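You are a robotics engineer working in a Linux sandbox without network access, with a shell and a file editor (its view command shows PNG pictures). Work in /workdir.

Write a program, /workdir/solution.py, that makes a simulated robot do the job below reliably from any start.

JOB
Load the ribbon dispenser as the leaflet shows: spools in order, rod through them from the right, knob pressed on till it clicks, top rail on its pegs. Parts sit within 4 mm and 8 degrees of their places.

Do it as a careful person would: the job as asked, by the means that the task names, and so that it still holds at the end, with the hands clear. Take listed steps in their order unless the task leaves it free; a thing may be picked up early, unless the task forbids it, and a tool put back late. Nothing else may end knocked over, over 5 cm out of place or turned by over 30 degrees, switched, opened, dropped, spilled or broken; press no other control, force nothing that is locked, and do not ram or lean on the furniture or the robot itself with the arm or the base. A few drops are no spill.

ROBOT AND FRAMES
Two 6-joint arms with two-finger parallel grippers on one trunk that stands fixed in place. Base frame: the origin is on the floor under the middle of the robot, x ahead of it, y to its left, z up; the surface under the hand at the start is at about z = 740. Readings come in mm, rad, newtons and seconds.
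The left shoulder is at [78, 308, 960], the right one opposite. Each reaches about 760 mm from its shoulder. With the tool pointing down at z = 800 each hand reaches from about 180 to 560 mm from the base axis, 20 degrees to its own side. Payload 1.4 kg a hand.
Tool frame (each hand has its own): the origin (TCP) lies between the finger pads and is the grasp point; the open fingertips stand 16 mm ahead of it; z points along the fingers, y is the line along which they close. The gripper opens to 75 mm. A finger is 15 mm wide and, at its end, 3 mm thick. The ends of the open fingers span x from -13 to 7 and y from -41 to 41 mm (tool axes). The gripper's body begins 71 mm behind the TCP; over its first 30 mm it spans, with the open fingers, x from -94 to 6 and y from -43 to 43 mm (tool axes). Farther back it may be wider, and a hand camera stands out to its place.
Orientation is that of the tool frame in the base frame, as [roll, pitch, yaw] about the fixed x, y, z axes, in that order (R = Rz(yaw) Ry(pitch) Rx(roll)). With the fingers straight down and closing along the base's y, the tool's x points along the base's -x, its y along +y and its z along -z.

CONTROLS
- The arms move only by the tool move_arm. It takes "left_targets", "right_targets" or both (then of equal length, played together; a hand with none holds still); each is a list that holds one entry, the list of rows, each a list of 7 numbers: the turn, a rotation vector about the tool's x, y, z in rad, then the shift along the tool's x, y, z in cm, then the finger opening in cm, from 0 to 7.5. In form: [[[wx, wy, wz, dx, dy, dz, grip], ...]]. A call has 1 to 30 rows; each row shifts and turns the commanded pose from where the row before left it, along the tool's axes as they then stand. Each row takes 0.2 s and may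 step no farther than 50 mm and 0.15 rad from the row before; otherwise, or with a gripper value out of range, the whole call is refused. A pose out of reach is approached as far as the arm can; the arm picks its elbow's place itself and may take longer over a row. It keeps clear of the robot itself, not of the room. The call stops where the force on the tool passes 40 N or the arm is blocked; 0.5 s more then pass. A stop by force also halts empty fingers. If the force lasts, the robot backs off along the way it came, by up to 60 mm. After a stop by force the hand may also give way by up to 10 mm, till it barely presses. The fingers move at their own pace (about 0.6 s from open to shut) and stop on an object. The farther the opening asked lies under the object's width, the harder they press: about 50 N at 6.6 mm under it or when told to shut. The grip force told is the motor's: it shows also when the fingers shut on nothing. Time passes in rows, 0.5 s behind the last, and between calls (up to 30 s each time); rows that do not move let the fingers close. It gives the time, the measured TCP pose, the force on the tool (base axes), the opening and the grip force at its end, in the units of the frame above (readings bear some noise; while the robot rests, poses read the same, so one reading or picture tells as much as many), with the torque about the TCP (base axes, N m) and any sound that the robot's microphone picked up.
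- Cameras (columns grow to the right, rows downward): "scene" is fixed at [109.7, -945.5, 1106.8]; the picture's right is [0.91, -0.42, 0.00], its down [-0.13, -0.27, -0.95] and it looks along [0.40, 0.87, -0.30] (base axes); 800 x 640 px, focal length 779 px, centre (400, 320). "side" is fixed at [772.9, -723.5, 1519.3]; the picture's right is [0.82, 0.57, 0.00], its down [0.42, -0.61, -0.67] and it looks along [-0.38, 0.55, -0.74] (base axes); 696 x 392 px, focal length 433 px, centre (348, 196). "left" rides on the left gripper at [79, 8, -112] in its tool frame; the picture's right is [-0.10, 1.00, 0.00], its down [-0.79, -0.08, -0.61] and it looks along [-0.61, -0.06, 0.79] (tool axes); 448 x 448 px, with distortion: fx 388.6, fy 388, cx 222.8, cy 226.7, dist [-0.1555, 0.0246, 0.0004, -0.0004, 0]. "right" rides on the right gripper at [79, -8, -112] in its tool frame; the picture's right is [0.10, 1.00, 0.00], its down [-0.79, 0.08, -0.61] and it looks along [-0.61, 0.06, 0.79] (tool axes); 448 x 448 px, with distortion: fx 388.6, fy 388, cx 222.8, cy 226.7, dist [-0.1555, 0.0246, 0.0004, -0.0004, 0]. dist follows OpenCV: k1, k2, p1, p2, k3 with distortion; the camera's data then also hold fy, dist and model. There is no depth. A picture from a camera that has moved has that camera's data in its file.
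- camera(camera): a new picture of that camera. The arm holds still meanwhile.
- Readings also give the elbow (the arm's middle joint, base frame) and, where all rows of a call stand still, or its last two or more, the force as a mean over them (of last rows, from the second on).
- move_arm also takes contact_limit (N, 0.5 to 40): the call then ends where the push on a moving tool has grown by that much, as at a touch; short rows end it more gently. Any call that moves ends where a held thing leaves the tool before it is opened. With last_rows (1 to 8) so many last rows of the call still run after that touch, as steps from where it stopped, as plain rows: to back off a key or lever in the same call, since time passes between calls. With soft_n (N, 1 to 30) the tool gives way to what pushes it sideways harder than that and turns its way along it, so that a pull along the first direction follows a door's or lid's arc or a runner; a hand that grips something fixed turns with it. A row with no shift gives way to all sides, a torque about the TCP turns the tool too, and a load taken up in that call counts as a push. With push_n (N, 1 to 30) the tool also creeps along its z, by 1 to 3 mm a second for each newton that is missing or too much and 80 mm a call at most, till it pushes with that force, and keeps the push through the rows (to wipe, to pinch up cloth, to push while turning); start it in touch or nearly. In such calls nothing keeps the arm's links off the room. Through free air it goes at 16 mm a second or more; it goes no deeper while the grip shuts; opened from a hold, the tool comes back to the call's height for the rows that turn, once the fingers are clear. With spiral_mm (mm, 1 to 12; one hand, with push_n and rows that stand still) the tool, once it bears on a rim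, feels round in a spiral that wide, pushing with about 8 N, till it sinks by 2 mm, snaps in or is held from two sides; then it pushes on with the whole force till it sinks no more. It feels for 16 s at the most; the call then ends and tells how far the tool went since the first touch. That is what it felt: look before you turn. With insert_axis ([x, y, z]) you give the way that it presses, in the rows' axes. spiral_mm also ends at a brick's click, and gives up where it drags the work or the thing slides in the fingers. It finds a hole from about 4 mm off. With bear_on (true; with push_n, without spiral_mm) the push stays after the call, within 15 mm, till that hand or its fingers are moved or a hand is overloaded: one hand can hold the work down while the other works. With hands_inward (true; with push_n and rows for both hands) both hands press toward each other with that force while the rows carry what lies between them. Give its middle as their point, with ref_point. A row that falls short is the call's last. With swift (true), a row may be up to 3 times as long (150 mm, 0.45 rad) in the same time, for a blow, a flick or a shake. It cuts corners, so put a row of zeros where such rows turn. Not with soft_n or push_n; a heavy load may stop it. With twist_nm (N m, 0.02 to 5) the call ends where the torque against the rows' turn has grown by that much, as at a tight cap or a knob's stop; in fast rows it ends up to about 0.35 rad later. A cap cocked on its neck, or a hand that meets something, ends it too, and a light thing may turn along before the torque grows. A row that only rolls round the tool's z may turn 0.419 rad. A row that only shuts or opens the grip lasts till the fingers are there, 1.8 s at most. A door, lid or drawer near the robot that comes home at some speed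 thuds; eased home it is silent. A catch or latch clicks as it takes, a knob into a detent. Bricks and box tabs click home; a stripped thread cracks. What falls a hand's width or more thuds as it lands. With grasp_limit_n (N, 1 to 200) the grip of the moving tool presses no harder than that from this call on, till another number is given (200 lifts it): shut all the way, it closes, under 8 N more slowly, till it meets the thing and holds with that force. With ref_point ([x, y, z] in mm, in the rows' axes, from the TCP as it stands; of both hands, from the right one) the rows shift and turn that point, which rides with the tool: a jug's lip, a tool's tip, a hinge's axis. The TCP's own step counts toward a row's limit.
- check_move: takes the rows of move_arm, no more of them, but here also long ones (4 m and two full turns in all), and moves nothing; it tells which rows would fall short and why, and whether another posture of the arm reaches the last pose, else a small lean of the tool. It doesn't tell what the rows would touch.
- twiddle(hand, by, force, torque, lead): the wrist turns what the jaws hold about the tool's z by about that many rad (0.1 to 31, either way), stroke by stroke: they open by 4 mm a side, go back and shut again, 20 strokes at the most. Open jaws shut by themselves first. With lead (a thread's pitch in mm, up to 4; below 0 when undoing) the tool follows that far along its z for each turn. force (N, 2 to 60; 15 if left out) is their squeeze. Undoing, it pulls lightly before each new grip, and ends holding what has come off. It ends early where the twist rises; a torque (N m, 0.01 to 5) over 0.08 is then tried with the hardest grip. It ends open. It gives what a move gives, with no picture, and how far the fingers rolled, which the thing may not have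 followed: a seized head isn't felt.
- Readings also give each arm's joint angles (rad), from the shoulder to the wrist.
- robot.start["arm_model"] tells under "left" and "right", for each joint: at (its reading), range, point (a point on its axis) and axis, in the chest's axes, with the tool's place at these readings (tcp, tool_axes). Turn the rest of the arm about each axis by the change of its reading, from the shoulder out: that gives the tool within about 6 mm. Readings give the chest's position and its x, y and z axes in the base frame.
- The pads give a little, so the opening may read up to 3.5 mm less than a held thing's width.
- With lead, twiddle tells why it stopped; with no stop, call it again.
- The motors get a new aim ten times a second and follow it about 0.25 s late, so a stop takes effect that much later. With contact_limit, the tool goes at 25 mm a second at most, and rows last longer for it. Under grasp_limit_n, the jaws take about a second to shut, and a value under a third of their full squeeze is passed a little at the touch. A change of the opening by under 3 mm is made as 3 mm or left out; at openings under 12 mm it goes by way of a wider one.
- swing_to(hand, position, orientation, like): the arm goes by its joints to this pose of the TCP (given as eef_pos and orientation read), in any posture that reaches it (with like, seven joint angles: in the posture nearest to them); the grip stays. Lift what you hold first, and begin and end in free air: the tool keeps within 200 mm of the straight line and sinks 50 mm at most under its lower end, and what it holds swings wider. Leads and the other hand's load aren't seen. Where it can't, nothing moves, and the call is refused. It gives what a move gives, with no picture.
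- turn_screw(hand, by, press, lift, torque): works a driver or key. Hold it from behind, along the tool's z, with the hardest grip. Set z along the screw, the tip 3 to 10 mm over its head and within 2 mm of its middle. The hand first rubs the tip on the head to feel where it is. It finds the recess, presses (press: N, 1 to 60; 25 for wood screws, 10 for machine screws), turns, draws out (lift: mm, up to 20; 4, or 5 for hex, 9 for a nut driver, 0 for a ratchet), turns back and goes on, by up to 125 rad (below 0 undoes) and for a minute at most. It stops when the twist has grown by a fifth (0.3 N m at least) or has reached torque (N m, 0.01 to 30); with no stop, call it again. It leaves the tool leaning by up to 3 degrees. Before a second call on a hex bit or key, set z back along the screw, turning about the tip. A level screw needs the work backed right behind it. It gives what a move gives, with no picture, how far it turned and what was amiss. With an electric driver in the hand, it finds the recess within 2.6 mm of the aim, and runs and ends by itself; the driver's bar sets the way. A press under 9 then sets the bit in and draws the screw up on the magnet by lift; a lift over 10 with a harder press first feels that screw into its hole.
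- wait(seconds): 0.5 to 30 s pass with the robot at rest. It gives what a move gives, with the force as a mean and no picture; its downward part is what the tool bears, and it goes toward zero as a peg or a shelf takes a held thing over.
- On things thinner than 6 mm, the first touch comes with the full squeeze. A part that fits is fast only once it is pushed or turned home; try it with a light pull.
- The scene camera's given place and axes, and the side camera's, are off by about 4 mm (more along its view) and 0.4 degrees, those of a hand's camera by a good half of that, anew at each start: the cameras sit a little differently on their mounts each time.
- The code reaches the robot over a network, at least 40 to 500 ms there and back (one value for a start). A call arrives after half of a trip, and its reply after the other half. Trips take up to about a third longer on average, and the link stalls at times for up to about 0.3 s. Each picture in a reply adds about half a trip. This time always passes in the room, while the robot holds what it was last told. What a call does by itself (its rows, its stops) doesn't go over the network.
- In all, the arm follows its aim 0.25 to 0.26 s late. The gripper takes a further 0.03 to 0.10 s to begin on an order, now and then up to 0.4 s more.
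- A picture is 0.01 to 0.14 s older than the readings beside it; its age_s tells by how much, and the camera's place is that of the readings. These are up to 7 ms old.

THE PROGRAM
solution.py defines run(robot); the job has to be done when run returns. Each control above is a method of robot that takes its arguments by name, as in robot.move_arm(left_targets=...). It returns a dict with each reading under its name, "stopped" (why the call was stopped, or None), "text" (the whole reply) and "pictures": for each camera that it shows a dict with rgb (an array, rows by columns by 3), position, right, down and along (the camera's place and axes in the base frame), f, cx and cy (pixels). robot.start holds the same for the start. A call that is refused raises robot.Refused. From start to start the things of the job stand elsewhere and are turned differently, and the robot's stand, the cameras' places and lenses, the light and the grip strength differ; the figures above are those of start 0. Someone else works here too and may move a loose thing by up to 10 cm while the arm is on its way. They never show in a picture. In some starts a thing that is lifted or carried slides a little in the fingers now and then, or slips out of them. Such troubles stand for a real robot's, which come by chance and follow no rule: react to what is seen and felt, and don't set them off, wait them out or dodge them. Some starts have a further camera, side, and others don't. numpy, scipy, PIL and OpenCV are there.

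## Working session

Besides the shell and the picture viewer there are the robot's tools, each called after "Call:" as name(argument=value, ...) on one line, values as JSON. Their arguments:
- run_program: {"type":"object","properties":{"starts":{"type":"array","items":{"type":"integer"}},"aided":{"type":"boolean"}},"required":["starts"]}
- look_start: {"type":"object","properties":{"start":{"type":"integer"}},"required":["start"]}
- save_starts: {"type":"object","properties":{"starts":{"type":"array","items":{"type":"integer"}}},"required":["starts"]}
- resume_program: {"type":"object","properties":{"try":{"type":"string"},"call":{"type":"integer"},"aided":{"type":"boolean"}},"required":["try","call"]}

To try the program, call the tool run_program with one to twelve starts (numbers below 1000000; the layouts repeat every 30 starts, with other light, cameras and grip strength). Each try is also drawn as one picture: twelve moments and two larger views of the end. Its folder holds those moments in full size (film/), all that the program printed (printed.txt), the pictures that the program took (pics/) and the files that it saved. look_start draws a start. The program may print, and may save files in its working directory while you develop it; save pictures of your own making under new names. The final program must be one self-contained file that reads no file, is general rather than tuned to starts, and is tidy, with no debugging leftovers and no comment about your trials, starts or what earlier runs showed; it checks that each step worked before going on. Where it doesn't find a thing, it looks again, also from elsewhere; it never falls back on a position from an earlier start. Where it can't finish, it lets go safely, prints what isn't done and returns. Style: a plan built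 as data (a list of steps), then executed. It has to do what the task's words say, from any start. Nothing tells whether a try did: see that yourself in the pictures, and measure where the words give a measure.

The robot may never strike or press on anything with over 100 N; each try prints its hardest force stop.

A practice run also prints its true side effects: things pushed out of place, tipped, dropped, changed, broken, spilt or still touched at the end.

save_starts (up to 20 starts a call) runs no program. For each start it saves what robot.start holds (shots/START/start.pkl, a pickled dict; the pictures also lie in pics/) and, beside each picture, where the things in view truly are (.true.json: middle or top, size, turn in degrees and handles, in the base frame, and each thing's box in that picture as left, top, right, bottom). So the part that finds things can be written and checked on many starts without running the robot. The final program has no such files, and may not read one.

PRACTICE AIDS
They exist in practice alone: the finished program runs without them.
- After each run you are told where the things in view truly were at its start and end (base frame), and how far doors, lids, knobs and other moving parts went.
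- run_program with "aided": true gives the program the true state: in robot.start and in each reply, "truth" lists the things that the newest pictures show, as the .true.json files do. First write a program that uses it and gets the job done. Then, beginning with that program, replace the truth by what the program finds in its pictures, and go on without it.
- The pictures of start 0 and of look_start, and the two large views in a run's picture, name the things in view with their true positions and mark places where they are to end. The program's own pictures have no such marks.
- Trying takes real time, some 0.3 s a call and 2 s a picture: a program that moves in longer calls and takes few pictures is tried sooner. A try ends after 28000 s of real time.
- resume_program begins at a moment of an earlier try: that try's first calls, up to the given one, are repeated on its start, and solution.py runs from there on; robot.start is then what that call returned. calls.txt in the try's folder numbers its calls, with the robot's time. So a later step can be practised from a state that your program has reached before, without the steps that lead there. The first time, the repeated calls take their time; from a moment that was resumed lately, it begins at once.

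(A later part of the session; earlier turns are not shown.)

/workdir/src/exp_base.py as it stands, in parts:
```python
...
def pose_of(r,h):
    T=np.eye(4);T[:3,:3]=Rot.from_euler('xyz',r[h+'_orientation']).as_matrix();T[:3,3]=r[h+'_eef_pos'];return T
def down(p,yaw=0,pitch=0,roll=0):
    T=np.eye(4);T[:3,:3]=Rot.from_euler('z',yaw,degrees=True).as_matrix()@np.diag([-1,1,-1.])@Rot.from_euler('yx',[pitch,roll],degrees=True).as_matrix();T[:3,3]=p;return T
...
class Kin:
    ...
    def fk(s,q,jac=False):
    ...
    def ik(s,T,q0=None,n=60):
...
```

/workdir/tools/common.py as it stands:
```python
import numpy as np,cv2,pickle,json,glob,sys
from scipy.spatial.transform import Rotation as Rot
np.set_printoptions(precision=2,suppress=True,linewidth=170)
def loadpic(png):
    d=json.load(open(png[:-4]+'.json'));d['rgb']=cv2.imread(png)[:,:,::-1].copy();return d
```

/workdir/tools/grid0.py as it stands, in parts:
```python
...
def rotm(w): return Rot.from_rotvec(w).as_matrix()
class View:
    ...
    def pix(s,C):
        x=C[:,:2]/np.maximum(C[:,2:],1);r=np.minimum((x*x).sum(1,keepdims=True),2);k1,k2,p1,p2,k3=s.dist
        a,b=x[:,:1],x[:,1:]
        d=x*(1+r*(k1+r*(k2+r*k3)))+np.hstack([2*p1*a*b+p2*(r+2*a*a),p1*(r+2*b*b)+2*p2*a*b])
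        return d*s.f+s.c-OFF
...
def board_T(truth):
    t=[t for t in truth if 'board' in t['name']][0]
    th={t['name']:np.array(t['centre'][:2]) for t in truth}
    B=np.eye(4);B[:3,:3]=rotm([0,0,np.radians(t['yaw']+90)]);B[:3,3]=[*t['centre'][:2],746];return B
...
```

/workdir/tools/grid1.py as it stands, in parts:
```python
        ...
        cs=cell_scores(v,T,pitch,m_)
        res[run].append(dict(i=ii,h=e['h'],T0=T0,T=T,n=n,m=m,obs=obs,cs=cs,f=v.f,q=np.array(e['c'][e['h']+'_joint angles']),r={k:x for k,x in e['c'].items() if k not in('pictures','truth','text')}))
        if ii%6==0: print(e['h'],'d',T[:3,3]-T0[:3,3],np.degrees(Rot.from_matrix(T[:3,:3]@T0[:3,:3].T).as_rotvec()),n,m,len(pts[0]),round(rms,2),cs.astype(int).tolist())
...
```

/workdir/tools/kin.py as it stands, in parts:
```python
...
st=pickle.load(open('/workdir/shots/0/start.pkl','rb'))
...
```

View /workdir/tmp/a.png

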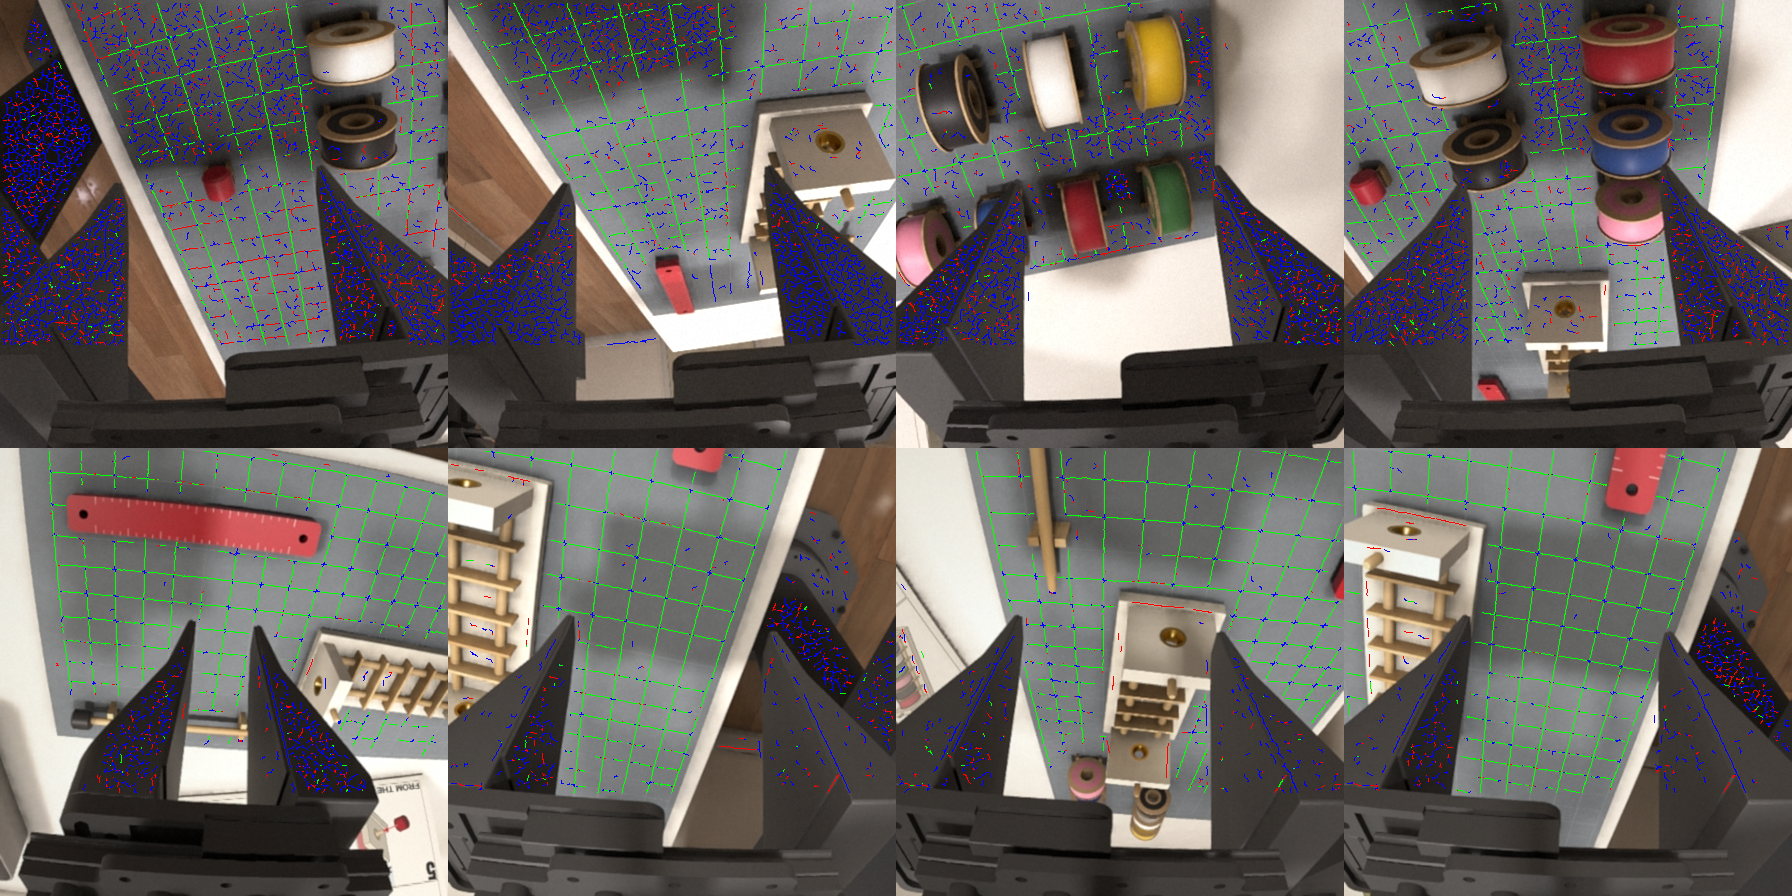

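```bash
cd /workdir/tools; sed -i "s/q=np.array(e\['c'\]/q=np.array(e['r']/; s/for k,x in e\['c'\].items()/for k,x in e['r'].items()/" grid1.py; time python3 grid1.py ../runs/004_start{0,5,18} | awk 'NR%2==0'; python3 -c "
import pickle
l=pickle.load(open('../runs/004_start0/log.pkl','rb'));print(list(l[3]['c']))"
```

```text
left d [5.74 4.46 5.2 ] [ 3.65  2.44 -0.31] 1794 1903 2379 0.21 [[1, 0, 13, 1, 1], [0, 0, 22, 0, 0]]
left d [5.17 7.96 4.06] [4.61 2.36 0.26] 3333 3527 4513 0.22 [[0, 2, 43, 4, 2], [0, 0, 0, 0, 0]]
right d [ 8.32  0.92 -0.17] [0.71 0.56 1.48] 2053 2323 3347 0.18 [[4, 1, 62, 0, 4], [2, 1, 14, 4, 0]]
right d [ 8.82 -0.97  1.42] [-0.4   1.84  1.92] 3487 3590 4094 0.17 [[1, 1, 22, 1, 1], [0, 0, 0, 0, 0]]
right d [ 8.26 -0.95  0.21] [-0.14  1.56  1.82] 3165 3246 3894 0.17 [[1, 2, 29, 6, 1], [4, 7, 33, 6, 5]]
left d [ 0.28 -1.52  5.84] [ 1.57 -0.4  -2.05] 1769 1965 2705 0.16 [[1, 0, 24, 0, 1], [0, 0, 0, 0, 0]]
right d [ 1.97 -8.44 -2.73] [ 0.34 -0.93  3.34] 4098 4207 4875 0.2 [[1, 1, 20, 0, 1], [0, 1, 46, 1, 0]]
right d [ 0.11 18.64 -1.83] [-0.24 -0.19  3.18] 2627 2748 3190 0.17 [[1, 2, 25, 4, 3], [0, 0, 0, 0, 0]]
right d [ 0.93 -7.37 -2.24] [-0.24 -0.95  3.42] 5191 5300 5875 0.18 [[1, 1, 18, 5, 2], [0, 0, 0, 0, 0]]
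left d [ 0.92  3.55 -2.75] [ 1.36 -0.62 -1.01] 1632 1733 1988 0.2 [[2, 3, 27, 2, 1], [0, 0, 7, 1, 0]]
left d [ 3.7  -3.12 -0.37] [ 0.69 -1.27 -1.48] 3634 3715 3969 0.21 [[0, 0, 21, 0, 0], [0, 0, 0, 0, 0]]
right d [ 1.57 -7.35 -1.77] [ 2.81 -0.29  1.63] 3394 3406 3581 0.15 [[3, 1, 36, 1, 2], [0, 0, 0, 0, 6]]
right d [-1.63 -7.27 -0.48] [ 2.54 -1.13  1.63] 3738 3750 3934 0.17 [[7, 3, 48, 1, 1], [3, 1, 15, 2, 0]]
right d [-0.85 -3.6  -0.38] [2.29 0.9  1.65] 3442 3448 3606 0.16 [[1, 0, 13, 2, 2], [0, 0, 0, 0, 0]]
['stopped', 'text', 'taken', 'truth', 'pictures']
real	0m30.526s
user	0m32.192s
sys	0m2.154s
```

View /workdir/tmp/a.png

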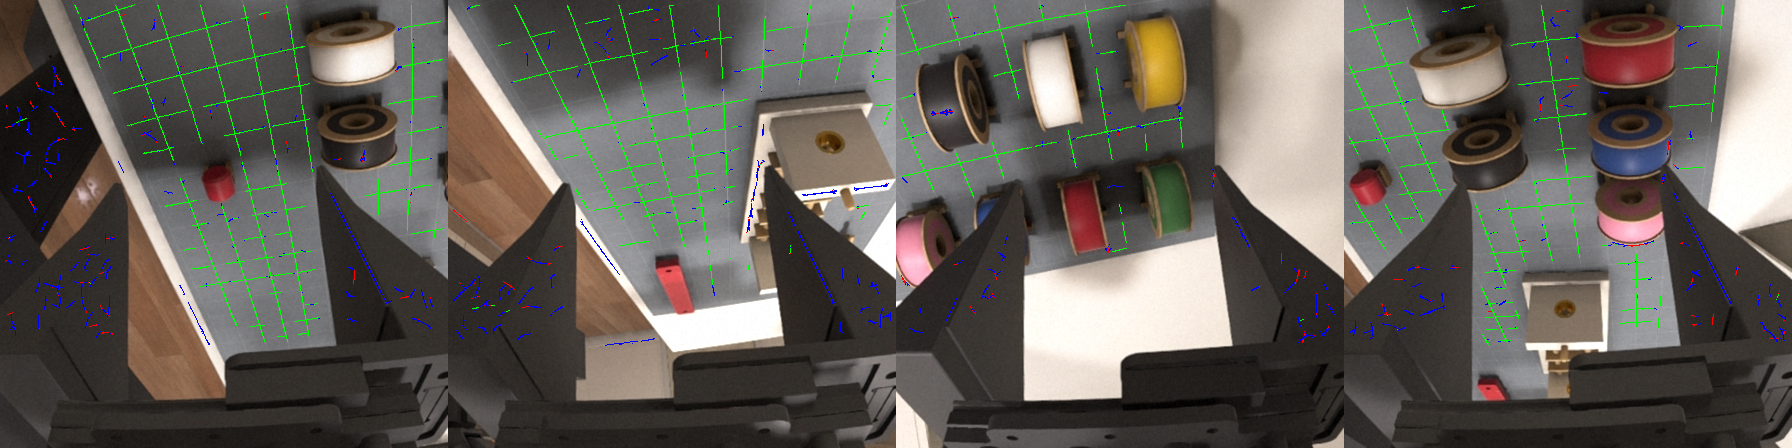

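```bash
cd /workdir
cd tools; cat > calib0.py <<'E'
from grid1 import *
from scipy.optimize import least_squares
sys.path.insert(0,'/workdir/src')
from exp_base import Kin,pose_of
res=pickle.load(open('/workdir/tmp/gridres.pkl','rb'))
# aspect ratio of the pitch + pixel-centre convention from per-picture residuals
def refit(e,pitch):
    r,k,X=e['obs'];i=np.arange(len(r));T=e['T'].copy()
    for _ in range(3):
        D=r@T[:3,:3].T;s=-T[2,3]/D[:,2];P=T[:3,3]+D*s[:,None];er=P[i,k]-X*pitch[k]
        g=np.eye(3)[k];g[:,2]=-D[i,k]/D[:,2];J=np.c_[g,np.cross(D*s[:,None],g)];px=e['f'][0]/s/np.linalg.norm(g,axis=1);er*=px;J*=px[:,None]
        d=-np.linalg.lstsq(J,er,rcond=None)[0];T[:3,3]+=d[:3];T[:3,:3]=rotm(d[3:])@T[:3,:3]
    return T,(er**2).sum(),len(er),J.T@J
good=[e for r in res.values() for e in r if e['n']>1200 and e['n']>0.8*e['m']]
print(len(good),sum(len(r) for r in res.values()))
for ar in(0.996,0.998,1,1.002,1.004,1.006,1.008):
    o=[refit(e,np.array([25.5,25.5*ar]))[1:3] for e in good[::3]];print(ar,np.sqrt(sum(a for a,b in o)/sum(b for a,b in o)).round(4))
# board edges in grid units
for run in res:
    log=pickle.load(open(run+'/log.pkl','rb'));E={}
    for e in res[run]:
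        if not any(e is g for g in good):continue
        v=View(log[e['i']]['c']['pictures'][e['h']]);T=e['T'];g=v.rgb.astype('f4').mean(2)
        for ax,half,other in((0,160,380),(1,380,160)):
            for sg in(-1,1):
                if sg*(T[ax,3])>half-10: continue
                o=np.arange(-6,6.01,.25);P=np.zeros((60,len(o),3));P[:,:,1-ax]=np.linspace(-other+30,other-30,60)[:,None];P[:,:,ax]=sg*(half+o)
                C=(P.reshape(-1,3)-T[:3,3])@T[:3,:3];uv=v.pix(C).astype('f4').reshape(60,-1,2);C=C.reshape(60,-1,3)
                ok=((C[...,2]>30)&(C[...,2]<330)&(uv>3).all(2)&(uv[...,0]<444)&(uv[...,1]<340)&(np.abs(C[...,:2]).max(2)<C[...,2]*.8)).all(1)
                I=cv2.remap(g,uv[...,0],uv[...,1],cv2.INTER_LINEAR);ok&=(I[:,-1]>1.4*I[:,0])&(I[:,0]>80)
                for row in I[ok]:
                    d=np.maximum(np.diff(row),0)**2;E.setdefault((ax,sg),[]).append(half+(d*(o[1:]-.125)).sum()/d.sum())
    print(run,{k:(round(float(np.median(x)),2),len(x)) for k,x in sorted(E.items())})
E
python3 calib0.py
```

```text
168 186
0.996 0.2037
0.998 0.1916
1 0.19
1.002 0.1989
1.004 0.217
1.006 0.2422
1.008 0.2725
../runs/004_start0 {(0, -1): (160.21, 230), (0, 1): (160.15, 262), (1, -1): (380.86, 94), (1, 1): (381.79, 46)}
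../runs/004_start5 {(0, -1): (160.24, 216), (0, 1): (160.27, 164), (1, -1): (381.07, 178), (1, 1): (381.44, 64)}
../runs/004_start18 {(0, -1): (160.3, 260), (0, 1): (160.16, 271), (1, -1): (381.16, 157)}
```

```bash
cd /workdir/tools; cat > calib1.py <<'E'
from grid1 import *
sys.path.insert(0,'/workdir/src')
from exp_base import Kin,pose_of
res=pickle.load(open('/workdir/tmp/gridres.pkl','rb'))
def refit(e,pitch):
    r,k,X=e['obs'];i=np.arange(len(r));T=e['T'].copy()
    for _ in range(3):
        D=r@T[:3,:3].T;s=-T[2,3]/D[:,2];P=T[:3,3]+D*s[:,None];er=P[i,k]-X*pitch[k]
        g=np.eye(3)[k];g[:,2]=-D[i,k]/D[:,2];J=np.c_[g,np.cross(D*s[:,None],g)];px=e['f'][0]/s/np.linalg.norm(g,axis=1);er*=px;J*=px[:,None]
        d=-np.linalg.lstsq(J,er,rcond=None)[0];T[:3,3]+=d[:3];T[:3,:3]=rotm(d[3:])@T[:3,:3]
    return T
def skew(v): return np.array([[0,-v[2],v[1]],[v[2],0,-v[0]],[-v[1],v[0],0]])
DATA={}
for run in res:
    log=pickle.load(open(run+'/log.pkl','rb'));st=log[0]['start'];B=board_T(st['truth'])
    for h in('left','right'):
        K=Kin(st['arm_model'][h],np.array(st['chest position']));L=[]
        for e in res[run]:
            if e['h']!=h or e['n']<1200 or e['n']<.8*e['m']:continue
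            Tt=B@refit(e,np.array([25.4,25.4]));Tr=B@e['T0'];M=pose_of(e['r'],h);X=np.linalg.inv(M)@Tr
            Mt=Tt@np.linalg.inv(X);F,J,P=K.fk(e['q'],True)
            y=np.r_[Mt[:3,3]-M[:3,3],Rot.from_matrix(Mt[:3,:3]@M[:3,:3].T).as_rotvec()]
            w=Bi=B[:3,:3].T@y[:3];w[:2]-=np.round(w[:2]/25.4)*25.4*(abs(w[:2])>17);y[:3]=B[:3,:3]@w
            qc=K.ik(log[e['i']]['cmd'],e['q'])[0]
            L.append(dict(y=y,M=M,J=J,P=P,q=e['q'],F=F,X=X,qc=qc,T=Tt,i=e['i']))
        DATA[run,h]=L
pickle.dump(DATA,open('/workdir/tmp/kindata.pkl','wb'))
def feats(d,which):
    M,J,P=d['M'],d['J'],d['P'];R=M[:3,:3];p=M[:3,3];F=[];S=[]
    if 'b' in which: F.append(np.block([[np.eye(3),-skew(p-[400,0,746])],[np.zeros((3,3)),np.eye(3)]]));S+=[5,5,5,.01,.01,.01]
    if 'j' in which: F.append(J);S+=[.03]*6
    if 'h' in which: F.append(np.block([[R,R*0],[R*0,R]]));S+=[3,3,3,.03,.03,.03]
    if 'g' in which:
        A=J[3:].T;tau=np.array([np.cross(p-P[i],[0,0,-1])@A[i] for i in range(6)])/400;F.append(J*tau);S+=[.02]*6
    if 's' in which: F.append(J*np.sign(d['qc']-d['q'])[[0,1,3,4,5,6]]);S+=[.005]*6
    return np.hstack(F),np.array(S)
Wn=1/np.array([.5,.5,.5,.002,.002,.002])
if __name__=='__main__':
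  for key,L in DATA.items():
    Y=np.array([d['y'] for d in L]);print(key,len(L),'mean',Y.mean(0)*[1,1,1,57.3,57.3,57.3],'sd',Y.std(0)*[1,1,1,57.3,57.3,57.3],'fk-read',np.abs([d['F'][:3,3]-d['M'][:3,3] for d in L]).max())
    for which in('bh','bj','bjh','bjhg','bjhs','bjhgs'):
        A=np.vstack([feats(d,which)[0]*Wn[:,None] for d in L]);S=feats(L[0],which)[1];y=(Y*Wn).ravel()
        x=np.linalg.solve(A.T@A+np.diag(1/S**2),A.T@y);r=((y-A@x).reshape(-1,6)/Wn)
        print('  ',which.ljust(6),r.std(0)*[1,1,1,57.3,57.3,57.3],(x*np.where(S<1,57.3,1)).round(1).tolist() if which=='bjhgs' else '')
E
python3 calib1.py
```

```text
('../runs/004_start0', 'left') 25 mean [ 3.09  9.92 -4.24  4.37  2.02  0.23] sd [4.57 7.44 3.95 0.54 0.82 0.37] fk-read 0.882332118465115
   bh     [4.33 7.25 3.31 0.5  0.81 0.34] 
   bj     [4.71 7.35 1.42 0.26 0.16 0.15] 
   bjh    [4.71 7.29 1.43 0.26 0.16 0.16] 
   bjhg   [4.54 7.18 1.15 0.25 0.29 0.17] 
   bjhs   [4.61 7.2  1.3  0.22 0.22 0.24] 
   bjhgs  [4.51 7.13 1.15 0.23 0.3  0.21] [9.0, -1.6, 25.0, 0.4, -0.4, -0.6, -0.2, 3.3, 0.1, 0.1, 1.7, -0.0, 1.3, -0.0, 4.8, 0.1, 0.2, -0.3, 0.0, -1.1, 2.7, -2.5, 3.4, 0.3, 0.1, -0.1, -0.1, 0.1, -0.1, -0.0]
('../runs/004_start0', 'right') 31 mean [ 2.03  2.51 -0.42  0.38  1.43  1.89] sd [1.52 2.94 1.28 0.82 0.49 0.15] fk-read 0.6261956048210777
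   bh     [1.03 2.84 1.81 0.68 0.31 0.19] 
   bj     [1.01 1.07 0.34 0.16 0.15 0.13] 
   bjh    [0.4  0.85 0.34 0.14 0.14 0.13] 
   bjhg   [0.36 0.83 0.3  0.06 0.1  0.13] 
   bjhs   [0.43 0.57 0.31 0.11 0.14 0.08] 
   bjhgs  [0.39 0.54 0.19 0.06 0.09 0.08] [10.9, 4.1, 2.6, -0.1, -0.9, 0.4, -0.4, 0.2, 0.7, 1.8, -0.6, -1.2, 0.8, -1.2, -2.0, -0.0, 0.1, -0.7, 0.0, 0.5, -0.5, 1.3, 1.3, 0.3, -0.1, -0.0, -0.0, -0.0, -0.0, -0.0]
('../runs/004_start5', 'left') 24 mean [-0.2   1.48 -0.89  1.81 -1.55 -1.55] sd [2.59 1.41 1.86 0.35 0.75 0.4 ] fk-read 0.7840520740795682
   bh     [0.88 0.95 1.13 0.18 0.33 0.24] 
   bj     [1.32 1.79 0.6  0.17 0.25 0.17] 
   bjh    [0.64 0.92 0.38 0.17 0.16 0.16] 
   bjhg   [0.63 0.81 0.3  0.09 0.11 0.16] 
   bjhs   [0.42 0.54 0.25 0.1  0.15 0.08] 
   bjhgs  [0.42 0.46 0.23 0.06 0.11 0.08] [1.9, -5.2, 4.7, -0.1, -1.1, 0.3, 0.0, 0.2, 0.5, 0.1, 1.2, -1.3, 2.0, 0.7, -3.3, -0.3, 0.1, 1.0, 0.0, 0.7, -0.4, 1.3, 0.7, 0.1, -0.1, -0.0, -0.0, -0.0, -0.1, -0.1]
('../runs/004_start5', 'right') 31 mean [ 3.51  1.18 -1.95  0.04 -0.85  3.27] sd [1.1  3.05 1.12 0.52 0.47 0.19] fk-read 0.7446161643482014
   bh     [0.42 0.73 0.79 0.18 0.14 0.13] 
   bj     [0.84 1.83 0.54 0.13 0.19 0.13] 
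   bjh    [0.38 0.68 0.38 0.13 0.13 0.13] 
   bjhg   [0.33 0.64 0.23 0.07 0.08 0.13] 
   bjhs   [0.33 0.39 0.28 0.09 0.13 0.07] 
   bjhgs  [0.27 0.35 0.18 0.05 0.07 0.06] [2.0, -0.1, 5.6, -0.1, -1.0, 0.2, 0.3, 0.4, 0.5, -0.8, -0.1, -1.6, -2.5, -2.1, 1.7, -0.2, -0.1, -1.3, 0.0, 0.5, -0.1, 0.9, 1.1, 0.0, -0.1, -0.0, 0.0, 0.0, -0.1, -0.0]
('../runs/004_start18', 'left') 26 mean [ 3.45 -0.9  -3.93  1.18 -1.35 -1.04] sd [0.78 1.3  1.64 0.19 0.3  0.22] fk-read 0.7960091011115082
   bh     [0.87 0.79 0.61 0.18 0.24 0.16] 
   bj     [0.67 1.11 0.41 0.17 0.15 0.14] 
   bjh    [0.67 0.78 0.48 0.17 0.12 0.14] 
   bjhg   [0.55 0.68 0.36 0.08 0.08 0.14] 
   bjhs   [0.32 0.33 0.29 0.11 0.11 0.05] 
   bjhgs  [0.2  0.26 0.24 0.04 0.06 0.04] [4.7, -1.5, 5.6, -0.1, -1.2, -0.2, 0.3, 0.4, 0.4, -0.4, 0.8, -0.7, -0.9, 1.9, 1.4, -0.2, 0.1, 0.1, 0.0, 0.5, -0.1, 0.9, 0.7, 0.3, -0.1, -0.0, 0.0, -0.0, -0.1, -0.1]
('../runs/004_start18', 'right') 31 mean [-3.44  0.44  3.47  2.23 -1.49  1.85] sd [1.96 1.7  1.66 0.65 1.21 0.42] fk-read 0.6816944433026038
   bh     [1.25 1.12 3.61 0.34 1.09 0.42] 
   bj     [1.21 1.72 0.93 0.12 0.16 0.15] 
   bjh    [0.56 0.76 0.45 0.12 0.14 0.14] 
   bjhg   [0.43 0.7  0.27 0.06 0.07 0.14] 
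   bjhs   [0.43 0.37 0.36 0.11 0.13 0.07] 
   bjhgs  [0.29 0.31 0.22 0.06 0.06 0.07] [-2.8, -1.4, 2.7, -0.3, -0.9, -0.2, -1.1, -0.6, 0.9, -1.7, -3.0, -1.5, 1.9, -0.2, -4.7, 0.1, 0.1, -1.5, 0.0, 0.9, -0.4, 1.2, 1.0, 0.1, -0.1, -0.0, -0.0, -0.0, -0.1, -0.1]
```

```bash
cd /workdir/tools; cat > fric0.py <<'E'
from common import *
sys.path.insert(0,'/workdir/src')
from exp_base import Kin,pose_of
for run in sys.argv[1:]:
    log=pickle.load(open(run+'/log.pkl','rb'));st=log[0]['start']
    for h in('left','right'):
        K=Kin(st['arm_model'][h],np.array(st['chest position']));prev=None;E=[];D=[]
        for e in log[1:]:
            if e['h']!=h:continue
            q=np.array(e['r'][h+'_joint angles']);M=pose_of(e['r'],h);C=e['cmd'];F,J,P=K.fk(q,True)
            dq=np.linalg.solve(J,np.r_[C[:3,3]-M[:3,3],Rot.from_matrix(C[:3,:3]@M[:3,:3].T).as_rotvec()])
            if prev is not None:
                # direction of the last bit of the path
                v=np.linalg.solve(J,np.r_[C[:3,3]-prev[:3,3],Rot.from_matrix(C[:3,:3]@prev[:3,:3].T).as_rotvec()])
                E.append(dq);D.append(v)
            prev=C
        E=np.degrees(E);D=np.degrees(D)
        print(run[-8:],h)
        for name,m in(('pos',D>3),('neg',D<-3)):
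            print('   ',name,' '.join('%5.2f±%.2f'%(np.median(E[m[:,j],j]),E[m[:,j],j].std()) for j in range(6)))
E
python3 fric0.py ../runs/004_start{0,5,18}
python3 - <<'E'
import sys; sys.path.insert(0,'/workdir/tools')
from common import *
l=pickle.load(open('/workdir/runs/004_start0/log.pkl','rb'))
ims=[e['c']['pictures']['left']['rgb'][:,:,::-1] for e in l[1:] if e.get('c') and e['h']=='left'][:4]
print([e['r']['left_grip_width'] for e in l[1:] if e.get('c') and e['h']=='left'][:5])
im=np.hstack(ims[:4]);im=(255*(im/255.)**.6).astype('u1');cv2.imwrite('/workdir/tmp/a.png',im)
E
```

```text
4_start0 left
    pos  0.28±0.10  0.63±0.40  0.50±0.21  0.46±0.31  0.55±0.11  0.53±0.15
    neg -0.32±0.14 -0.84±0.22 -0.79±0.45 -0.48±0.27 -0.41±0.15 -0.46±0.19
4_start0 right
    pos  0.16±0.09  0.68±0.21  0.39±0.18  0.54±0.17  0.33±0.12  0.46±0.17
    neg -0.30±0.13 -0.58±0.18 -0.80±0.31 -0.39±0.21 -0.56±0.09 -0.40±0.09
4_start5 left
    pos  0.21±0.12  0.88±0.33  0.57±0.29  0.51±0.30  0.35±0.13  0.33±0.13
    neg -0.26±0.13 -0.83±0.20 -0.75±0.51 -0.41±0.29 -0.49±0.16 -0.43±0.16
4_start5 right
    pos  0.31±0.14  0.45±0.32  0.46±0.22  0.45±0.24  0.43±0.17  0.35±0.22
    neg -0.27±0.24 -0.68±0.19 -0.58±0.34 -0.41±0.22 -0.57±0.16 -0.54±0.37
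_start18 left
    pos  0.29±0.05  0.82±0.29  0.68±0.25  0.25±0.33  0.34±0.09  0.41±0.21
    neg -0.22±0.15 -0.70±0.28 -0.63±0.40 -0.74±0.29 -0.49±0.15 -0.33±0.18
_start18 right
    pos  0.32±0.13  0.69±0.37  0.53±0.19  0.45±0.26  0.47±0.16  0.42±0.17
    neg -0.20±0.16 -0.63±0.13 -0.62±0.33 -0.46±0.22 -0.34±0.22 -0.51±0.22
[74.9, 49.9, 22.1, 0.0, 74.9]
```

View /workdir/tmp/a.png

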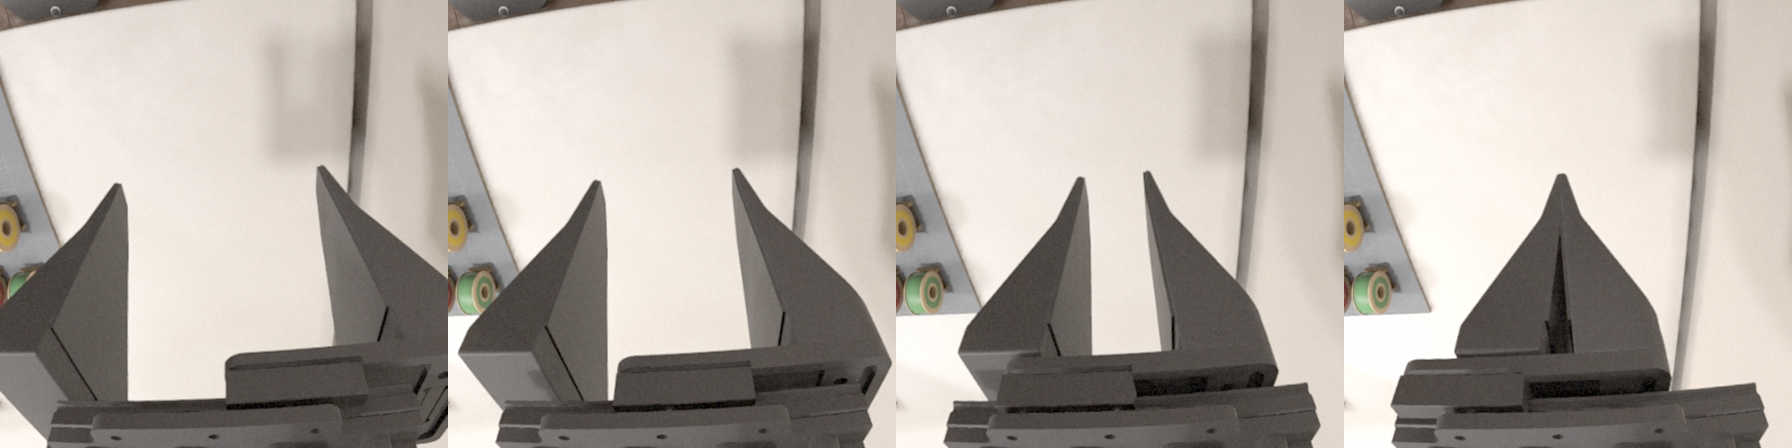

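```bash
cd /workdir/tools; cat > finger0.py <<'E'
from grid1 import *
sys.path.insert(0,'/workdir/src')
from exp_base import pose_of
out={}
for run in sys.argv[1:]:
  l=pickle.load(open(run+'/log.pkl','rb'))
  for h in('left',):
    es=[e for e in l[1:] if e.get('c') and e['h']==h][:3]
    S={}
    for e in es:
        v=View(e['c']['pictures'][h]);X=np.linalg.inv(pose_of(e['r'],h))@v.T;w=e['r'][h+'_grip_width'];g=v.rgb.astype('f4').mean(2)
        for a in np.arange(-62,-28,1.0):
            s=np.arange(-.6,.6,.001);D=np.c_[np.full(len(s),np.sin(np.radians(a))),s,np.full(len(s),np.cos(np.radians(a)))]
            uv=v.pix(D@X[:3,:3]*100).astype('f4');I=cv2.remap(g,uv[:,:1],uv[:,1:],cv2.INTER_LINEAR,borderValue=0)[:,0];dark=I<125
            c=np.argmin(abs(s+X[1,3]/130))
            if dark[c]:continue
            for sg in(-1,1):
                d=dark[c::sg];ss=s[c::sg]
                if not d.any():continue
                i=np.argmax(d);S.setdefault((a,sg,'in'),[]).append((w,ss[i]))
                j=np.argmax(~d[i:])
                if j>0:S.setdefault((a,sg,'out'),[]).append((w,ss[i+j]))
    print(run,X[:3,3],X[:3,:3].T.round(4).tolist())
    for a in np.arange(-62,-28,1.0):
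        line=''
        for k in('in','out'):
            A=[];b=[]
            for sg in(-1,1):
                for w,s in S.get((a,sg,k),[]): A.append([s,-sg,-1]);b.append(sg*w/2)
            if len(A)>=5:
                A=np.array(A);x=np.linalg.lstsq(A,b,rcond=None)[0];r=A@x-b
                p=X[:3,3]+x[0]*np.array([np.sin(np.radians(a)),0,np.cos(np.radians(a))])
                line+=' %s x %6.1f z %6.1f y0 %5.2f cy %5.2f r %.2f |'%(k,p[0],p[2],x[1],-x[2],np.abs(r).max())
        if line and (a%2==0 or a>-38):print(a,line)
E
python3 finger0.py ../runs/004_start{0,5}
```

```text
../runs/004_start0 [  79.43    6.33 -112.36] [[-0.0962, 0.9954, -0.0008], [-0.7865, -0.0765, -0.6128], [-0.61, -0.0583, 0.7902]]
-56.0  in x  -47.6 z  -26.7 y0  2.40 cy  9.47 r 0.66 |
-54.0  in x  -41.2 z  -24.7 y0  1.81 cy  9.00 r 0.14 |
-52.0  in x  -37.8 z  -20.8 y0  1.62 cy  8.95 r 0.08 |
-50.0  in x  -34.2 z  -17.0 y0  1.44 cy  8.92 r 0.13 |
-48.0  in x  -30.4 z  -13.4 y0  1.12 cy  8.95 r 0.17 |
-46.0  in x  -27.2 z   -9.4 y0  0.94 cy  8.97 r 0.13 |
-44.0  in x  -23.6 z   -5.7 y0  0.68 cy  8.90 r 0.03 |
-42.0  in x  -19.8 z   -2.1 y0  0.38 cy  8.90 r 0.03 | out x    7.1 z  -32.0 y0 15.39 cy  8.93 r 0.04 |
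-40.0  in x  -16.7 z    2.2 y0  0.21 cy  8.95 r 0.13 | out x    8.6 z  -28.0 y0 12.71 cy  8.30 r 2.03 |
-38.0  in x  -12.9 z    5.8 y0  0.21 cy  8.95 r 0.12 | out x    6.9 z  -19.5 y0 10.27 cy  8.90 r 0.08 |
-37.0  in x  -11.3 z    8.1 y0  0.28 cy  8.92 r 0.09 | out x    6.9 z  -16.1 y0  8.83 cy  8.88 r 0.09 |
-36.0  in x   -9.5 z   10.0 y0  0.25 cy  8.95 r 0.09 | out x    7.8 z  -13.7 y0  7.18 cy  8.62 r 0.32 |
-35.0  in x   -7.8 z   12.3 y0  0.29 cy  8.95 r 0.06 | out x   10.4 z  -13.8 y0  5.55 cy  7.98 r 1.19 |
-34.0  in x   -6.1 z   14.5 y0  0.33 cy  9.00 r 0.15 | out x   13.4 z  -14.5 y0  3.93 cy  7.28 r 1.79 |
-33.0  in x   -3.4 z   15.2 y0  0.24 cy  8.95 r 0.09 | out x    6.3 z    0.3 y0  5.43 cy  8.91 r 0.07 |
-32.0  in x   -0.3 z   15.2 y0  0.18 cy  8.92 r 0.08 | out x    6.6 z    4.2 y0  4.48 cy  8.89 r 0.10 |
-31.0  in x    2.8 z   15.1 y0  0.18 cy  8.95 r 0.05 | out x    6.5 z    9.0 y0  3.68 cy  8.87 r 0.06 |
-30.0  in x    6.3 z   14.2 y0  0.34 cy  9.14 r 0.22 | out x    6.5 z   14.0 y0  2.79 cy  8.85 r 0.11 |
-29.0  in x 4624.5 z -8311.9 y0 -3901.05 cy -1276.56 r 16.56 | out x 2606.5 z -4671.3 y0 -2328.41 cy -642.88 r 14.70 |
../runs/004_start5 [  79.09    8.65 -111.79] [[-0.0978, 0.9952, -0.0003], [-0.7868, -0.0775, -0.6123], [-0.6094, -0.0597, 0.7906]]
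-56.0  in x  -47.5 z  -26.4 y0  1.90 cy  7.82 r 0.06 |
-54.0  in x  -44.1 z  -22.3 y0  1.72 cy  7.84 r 0.01 |
-52.0  in x  -39.9 z  -18.8 y0  1.39 cy  7.83 r 0.07 |
-50.0  in x  -36.6 z  -14.7 y0  1.15 cy  7.83 r 0.06 |
-48.0  in x  -33.1 z  -10.8 y0  0.94 cy  7.83 r 0.07 | out x    3.5 z  -43.8 y0 21.77 cy  7.66 r 0.06 |
-46.0  in x  -29.8 z   -6.6 y0  0.74 cy  7.92 r 0.06 | out x   17.5 z  -52.4 y0 14.13 cy  8.89 r 2.71 |
-44.0  in x  -25.8 z   -3.2 y0  0.39 cy  7.88 r 0.06 |
-42.0  in x  -22.5 z    1.1 y0  0.25 cy  7.95 r 0.07 | out x    3.9 z  -28.3 y0 14.91 cy  7.67 r 0.03 |
-40.0  in x  -19.1 z    5.2 y0  0.16 cy  7.97 r 0.07 | out x    3.8 z  -22.0 y0 12.39 cy  7.68 r 0.09 |
-38.0  in x  -15.8 z    9.6 y0  0.25 cy  8.01 r 0.01 | out x    7.7 z  -20.4 y0  8.28 cy  6.88 r 1.22 |
-37.0  in x  -13.6 z   11.2 y0  0.18 cy  7.93 r 0.01 | out x    3.3 z  -11.3 y0  8.31 cy  7.80 r 0.13 |
-36.0  in x  -11.7 z   13.2 y0  0.12 cy  7.93 r 0.06 | out x    3.1 z   -7.2 y0  7.34 cy  7.84 r 0.10 |
-35.0  in x  -10.0 z   15.5 y0  0.21 cy  7.98 r 0.07 | out x    2.9 z   -3.0 y0  6.72 cy  7.88 r 0.06 |
-34.0  in x   -8.1 z   17.4 y0  0.23 cy  7.95 r 0.02 | out x    2.9 z    1.2 y0  5.95 cy  7.93 r 0.06 |
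-33.0  in x   -5.1 z   17.8 y0  0.20 cy  8.01 r 0.06 | out x    3.1 z    5.2 y0  5.14 cy  7.88 r 0.11 |
-32.0  in x   -2.1 z   18.1 y0  0.26 cy  8.02 r 0.06 | out x    3.0 z   10.0 y0  4.35 cy  7.88 r 0.07 |
-31.0  in x    1.3 z   17.6 y0  0.19 cy  8.03 r 0.07 | out x    3.0 z   14.8 y0  3.45 cy  7.92 r 0.06 |
-30.0  in x -9670.9 z 16775.7 y0 8461.25 cy 1927.25 r 13.50 |
-29.0  in x   74.7 z -104.0 y0 -20.56 cy  0.90 r 13.50 |
```

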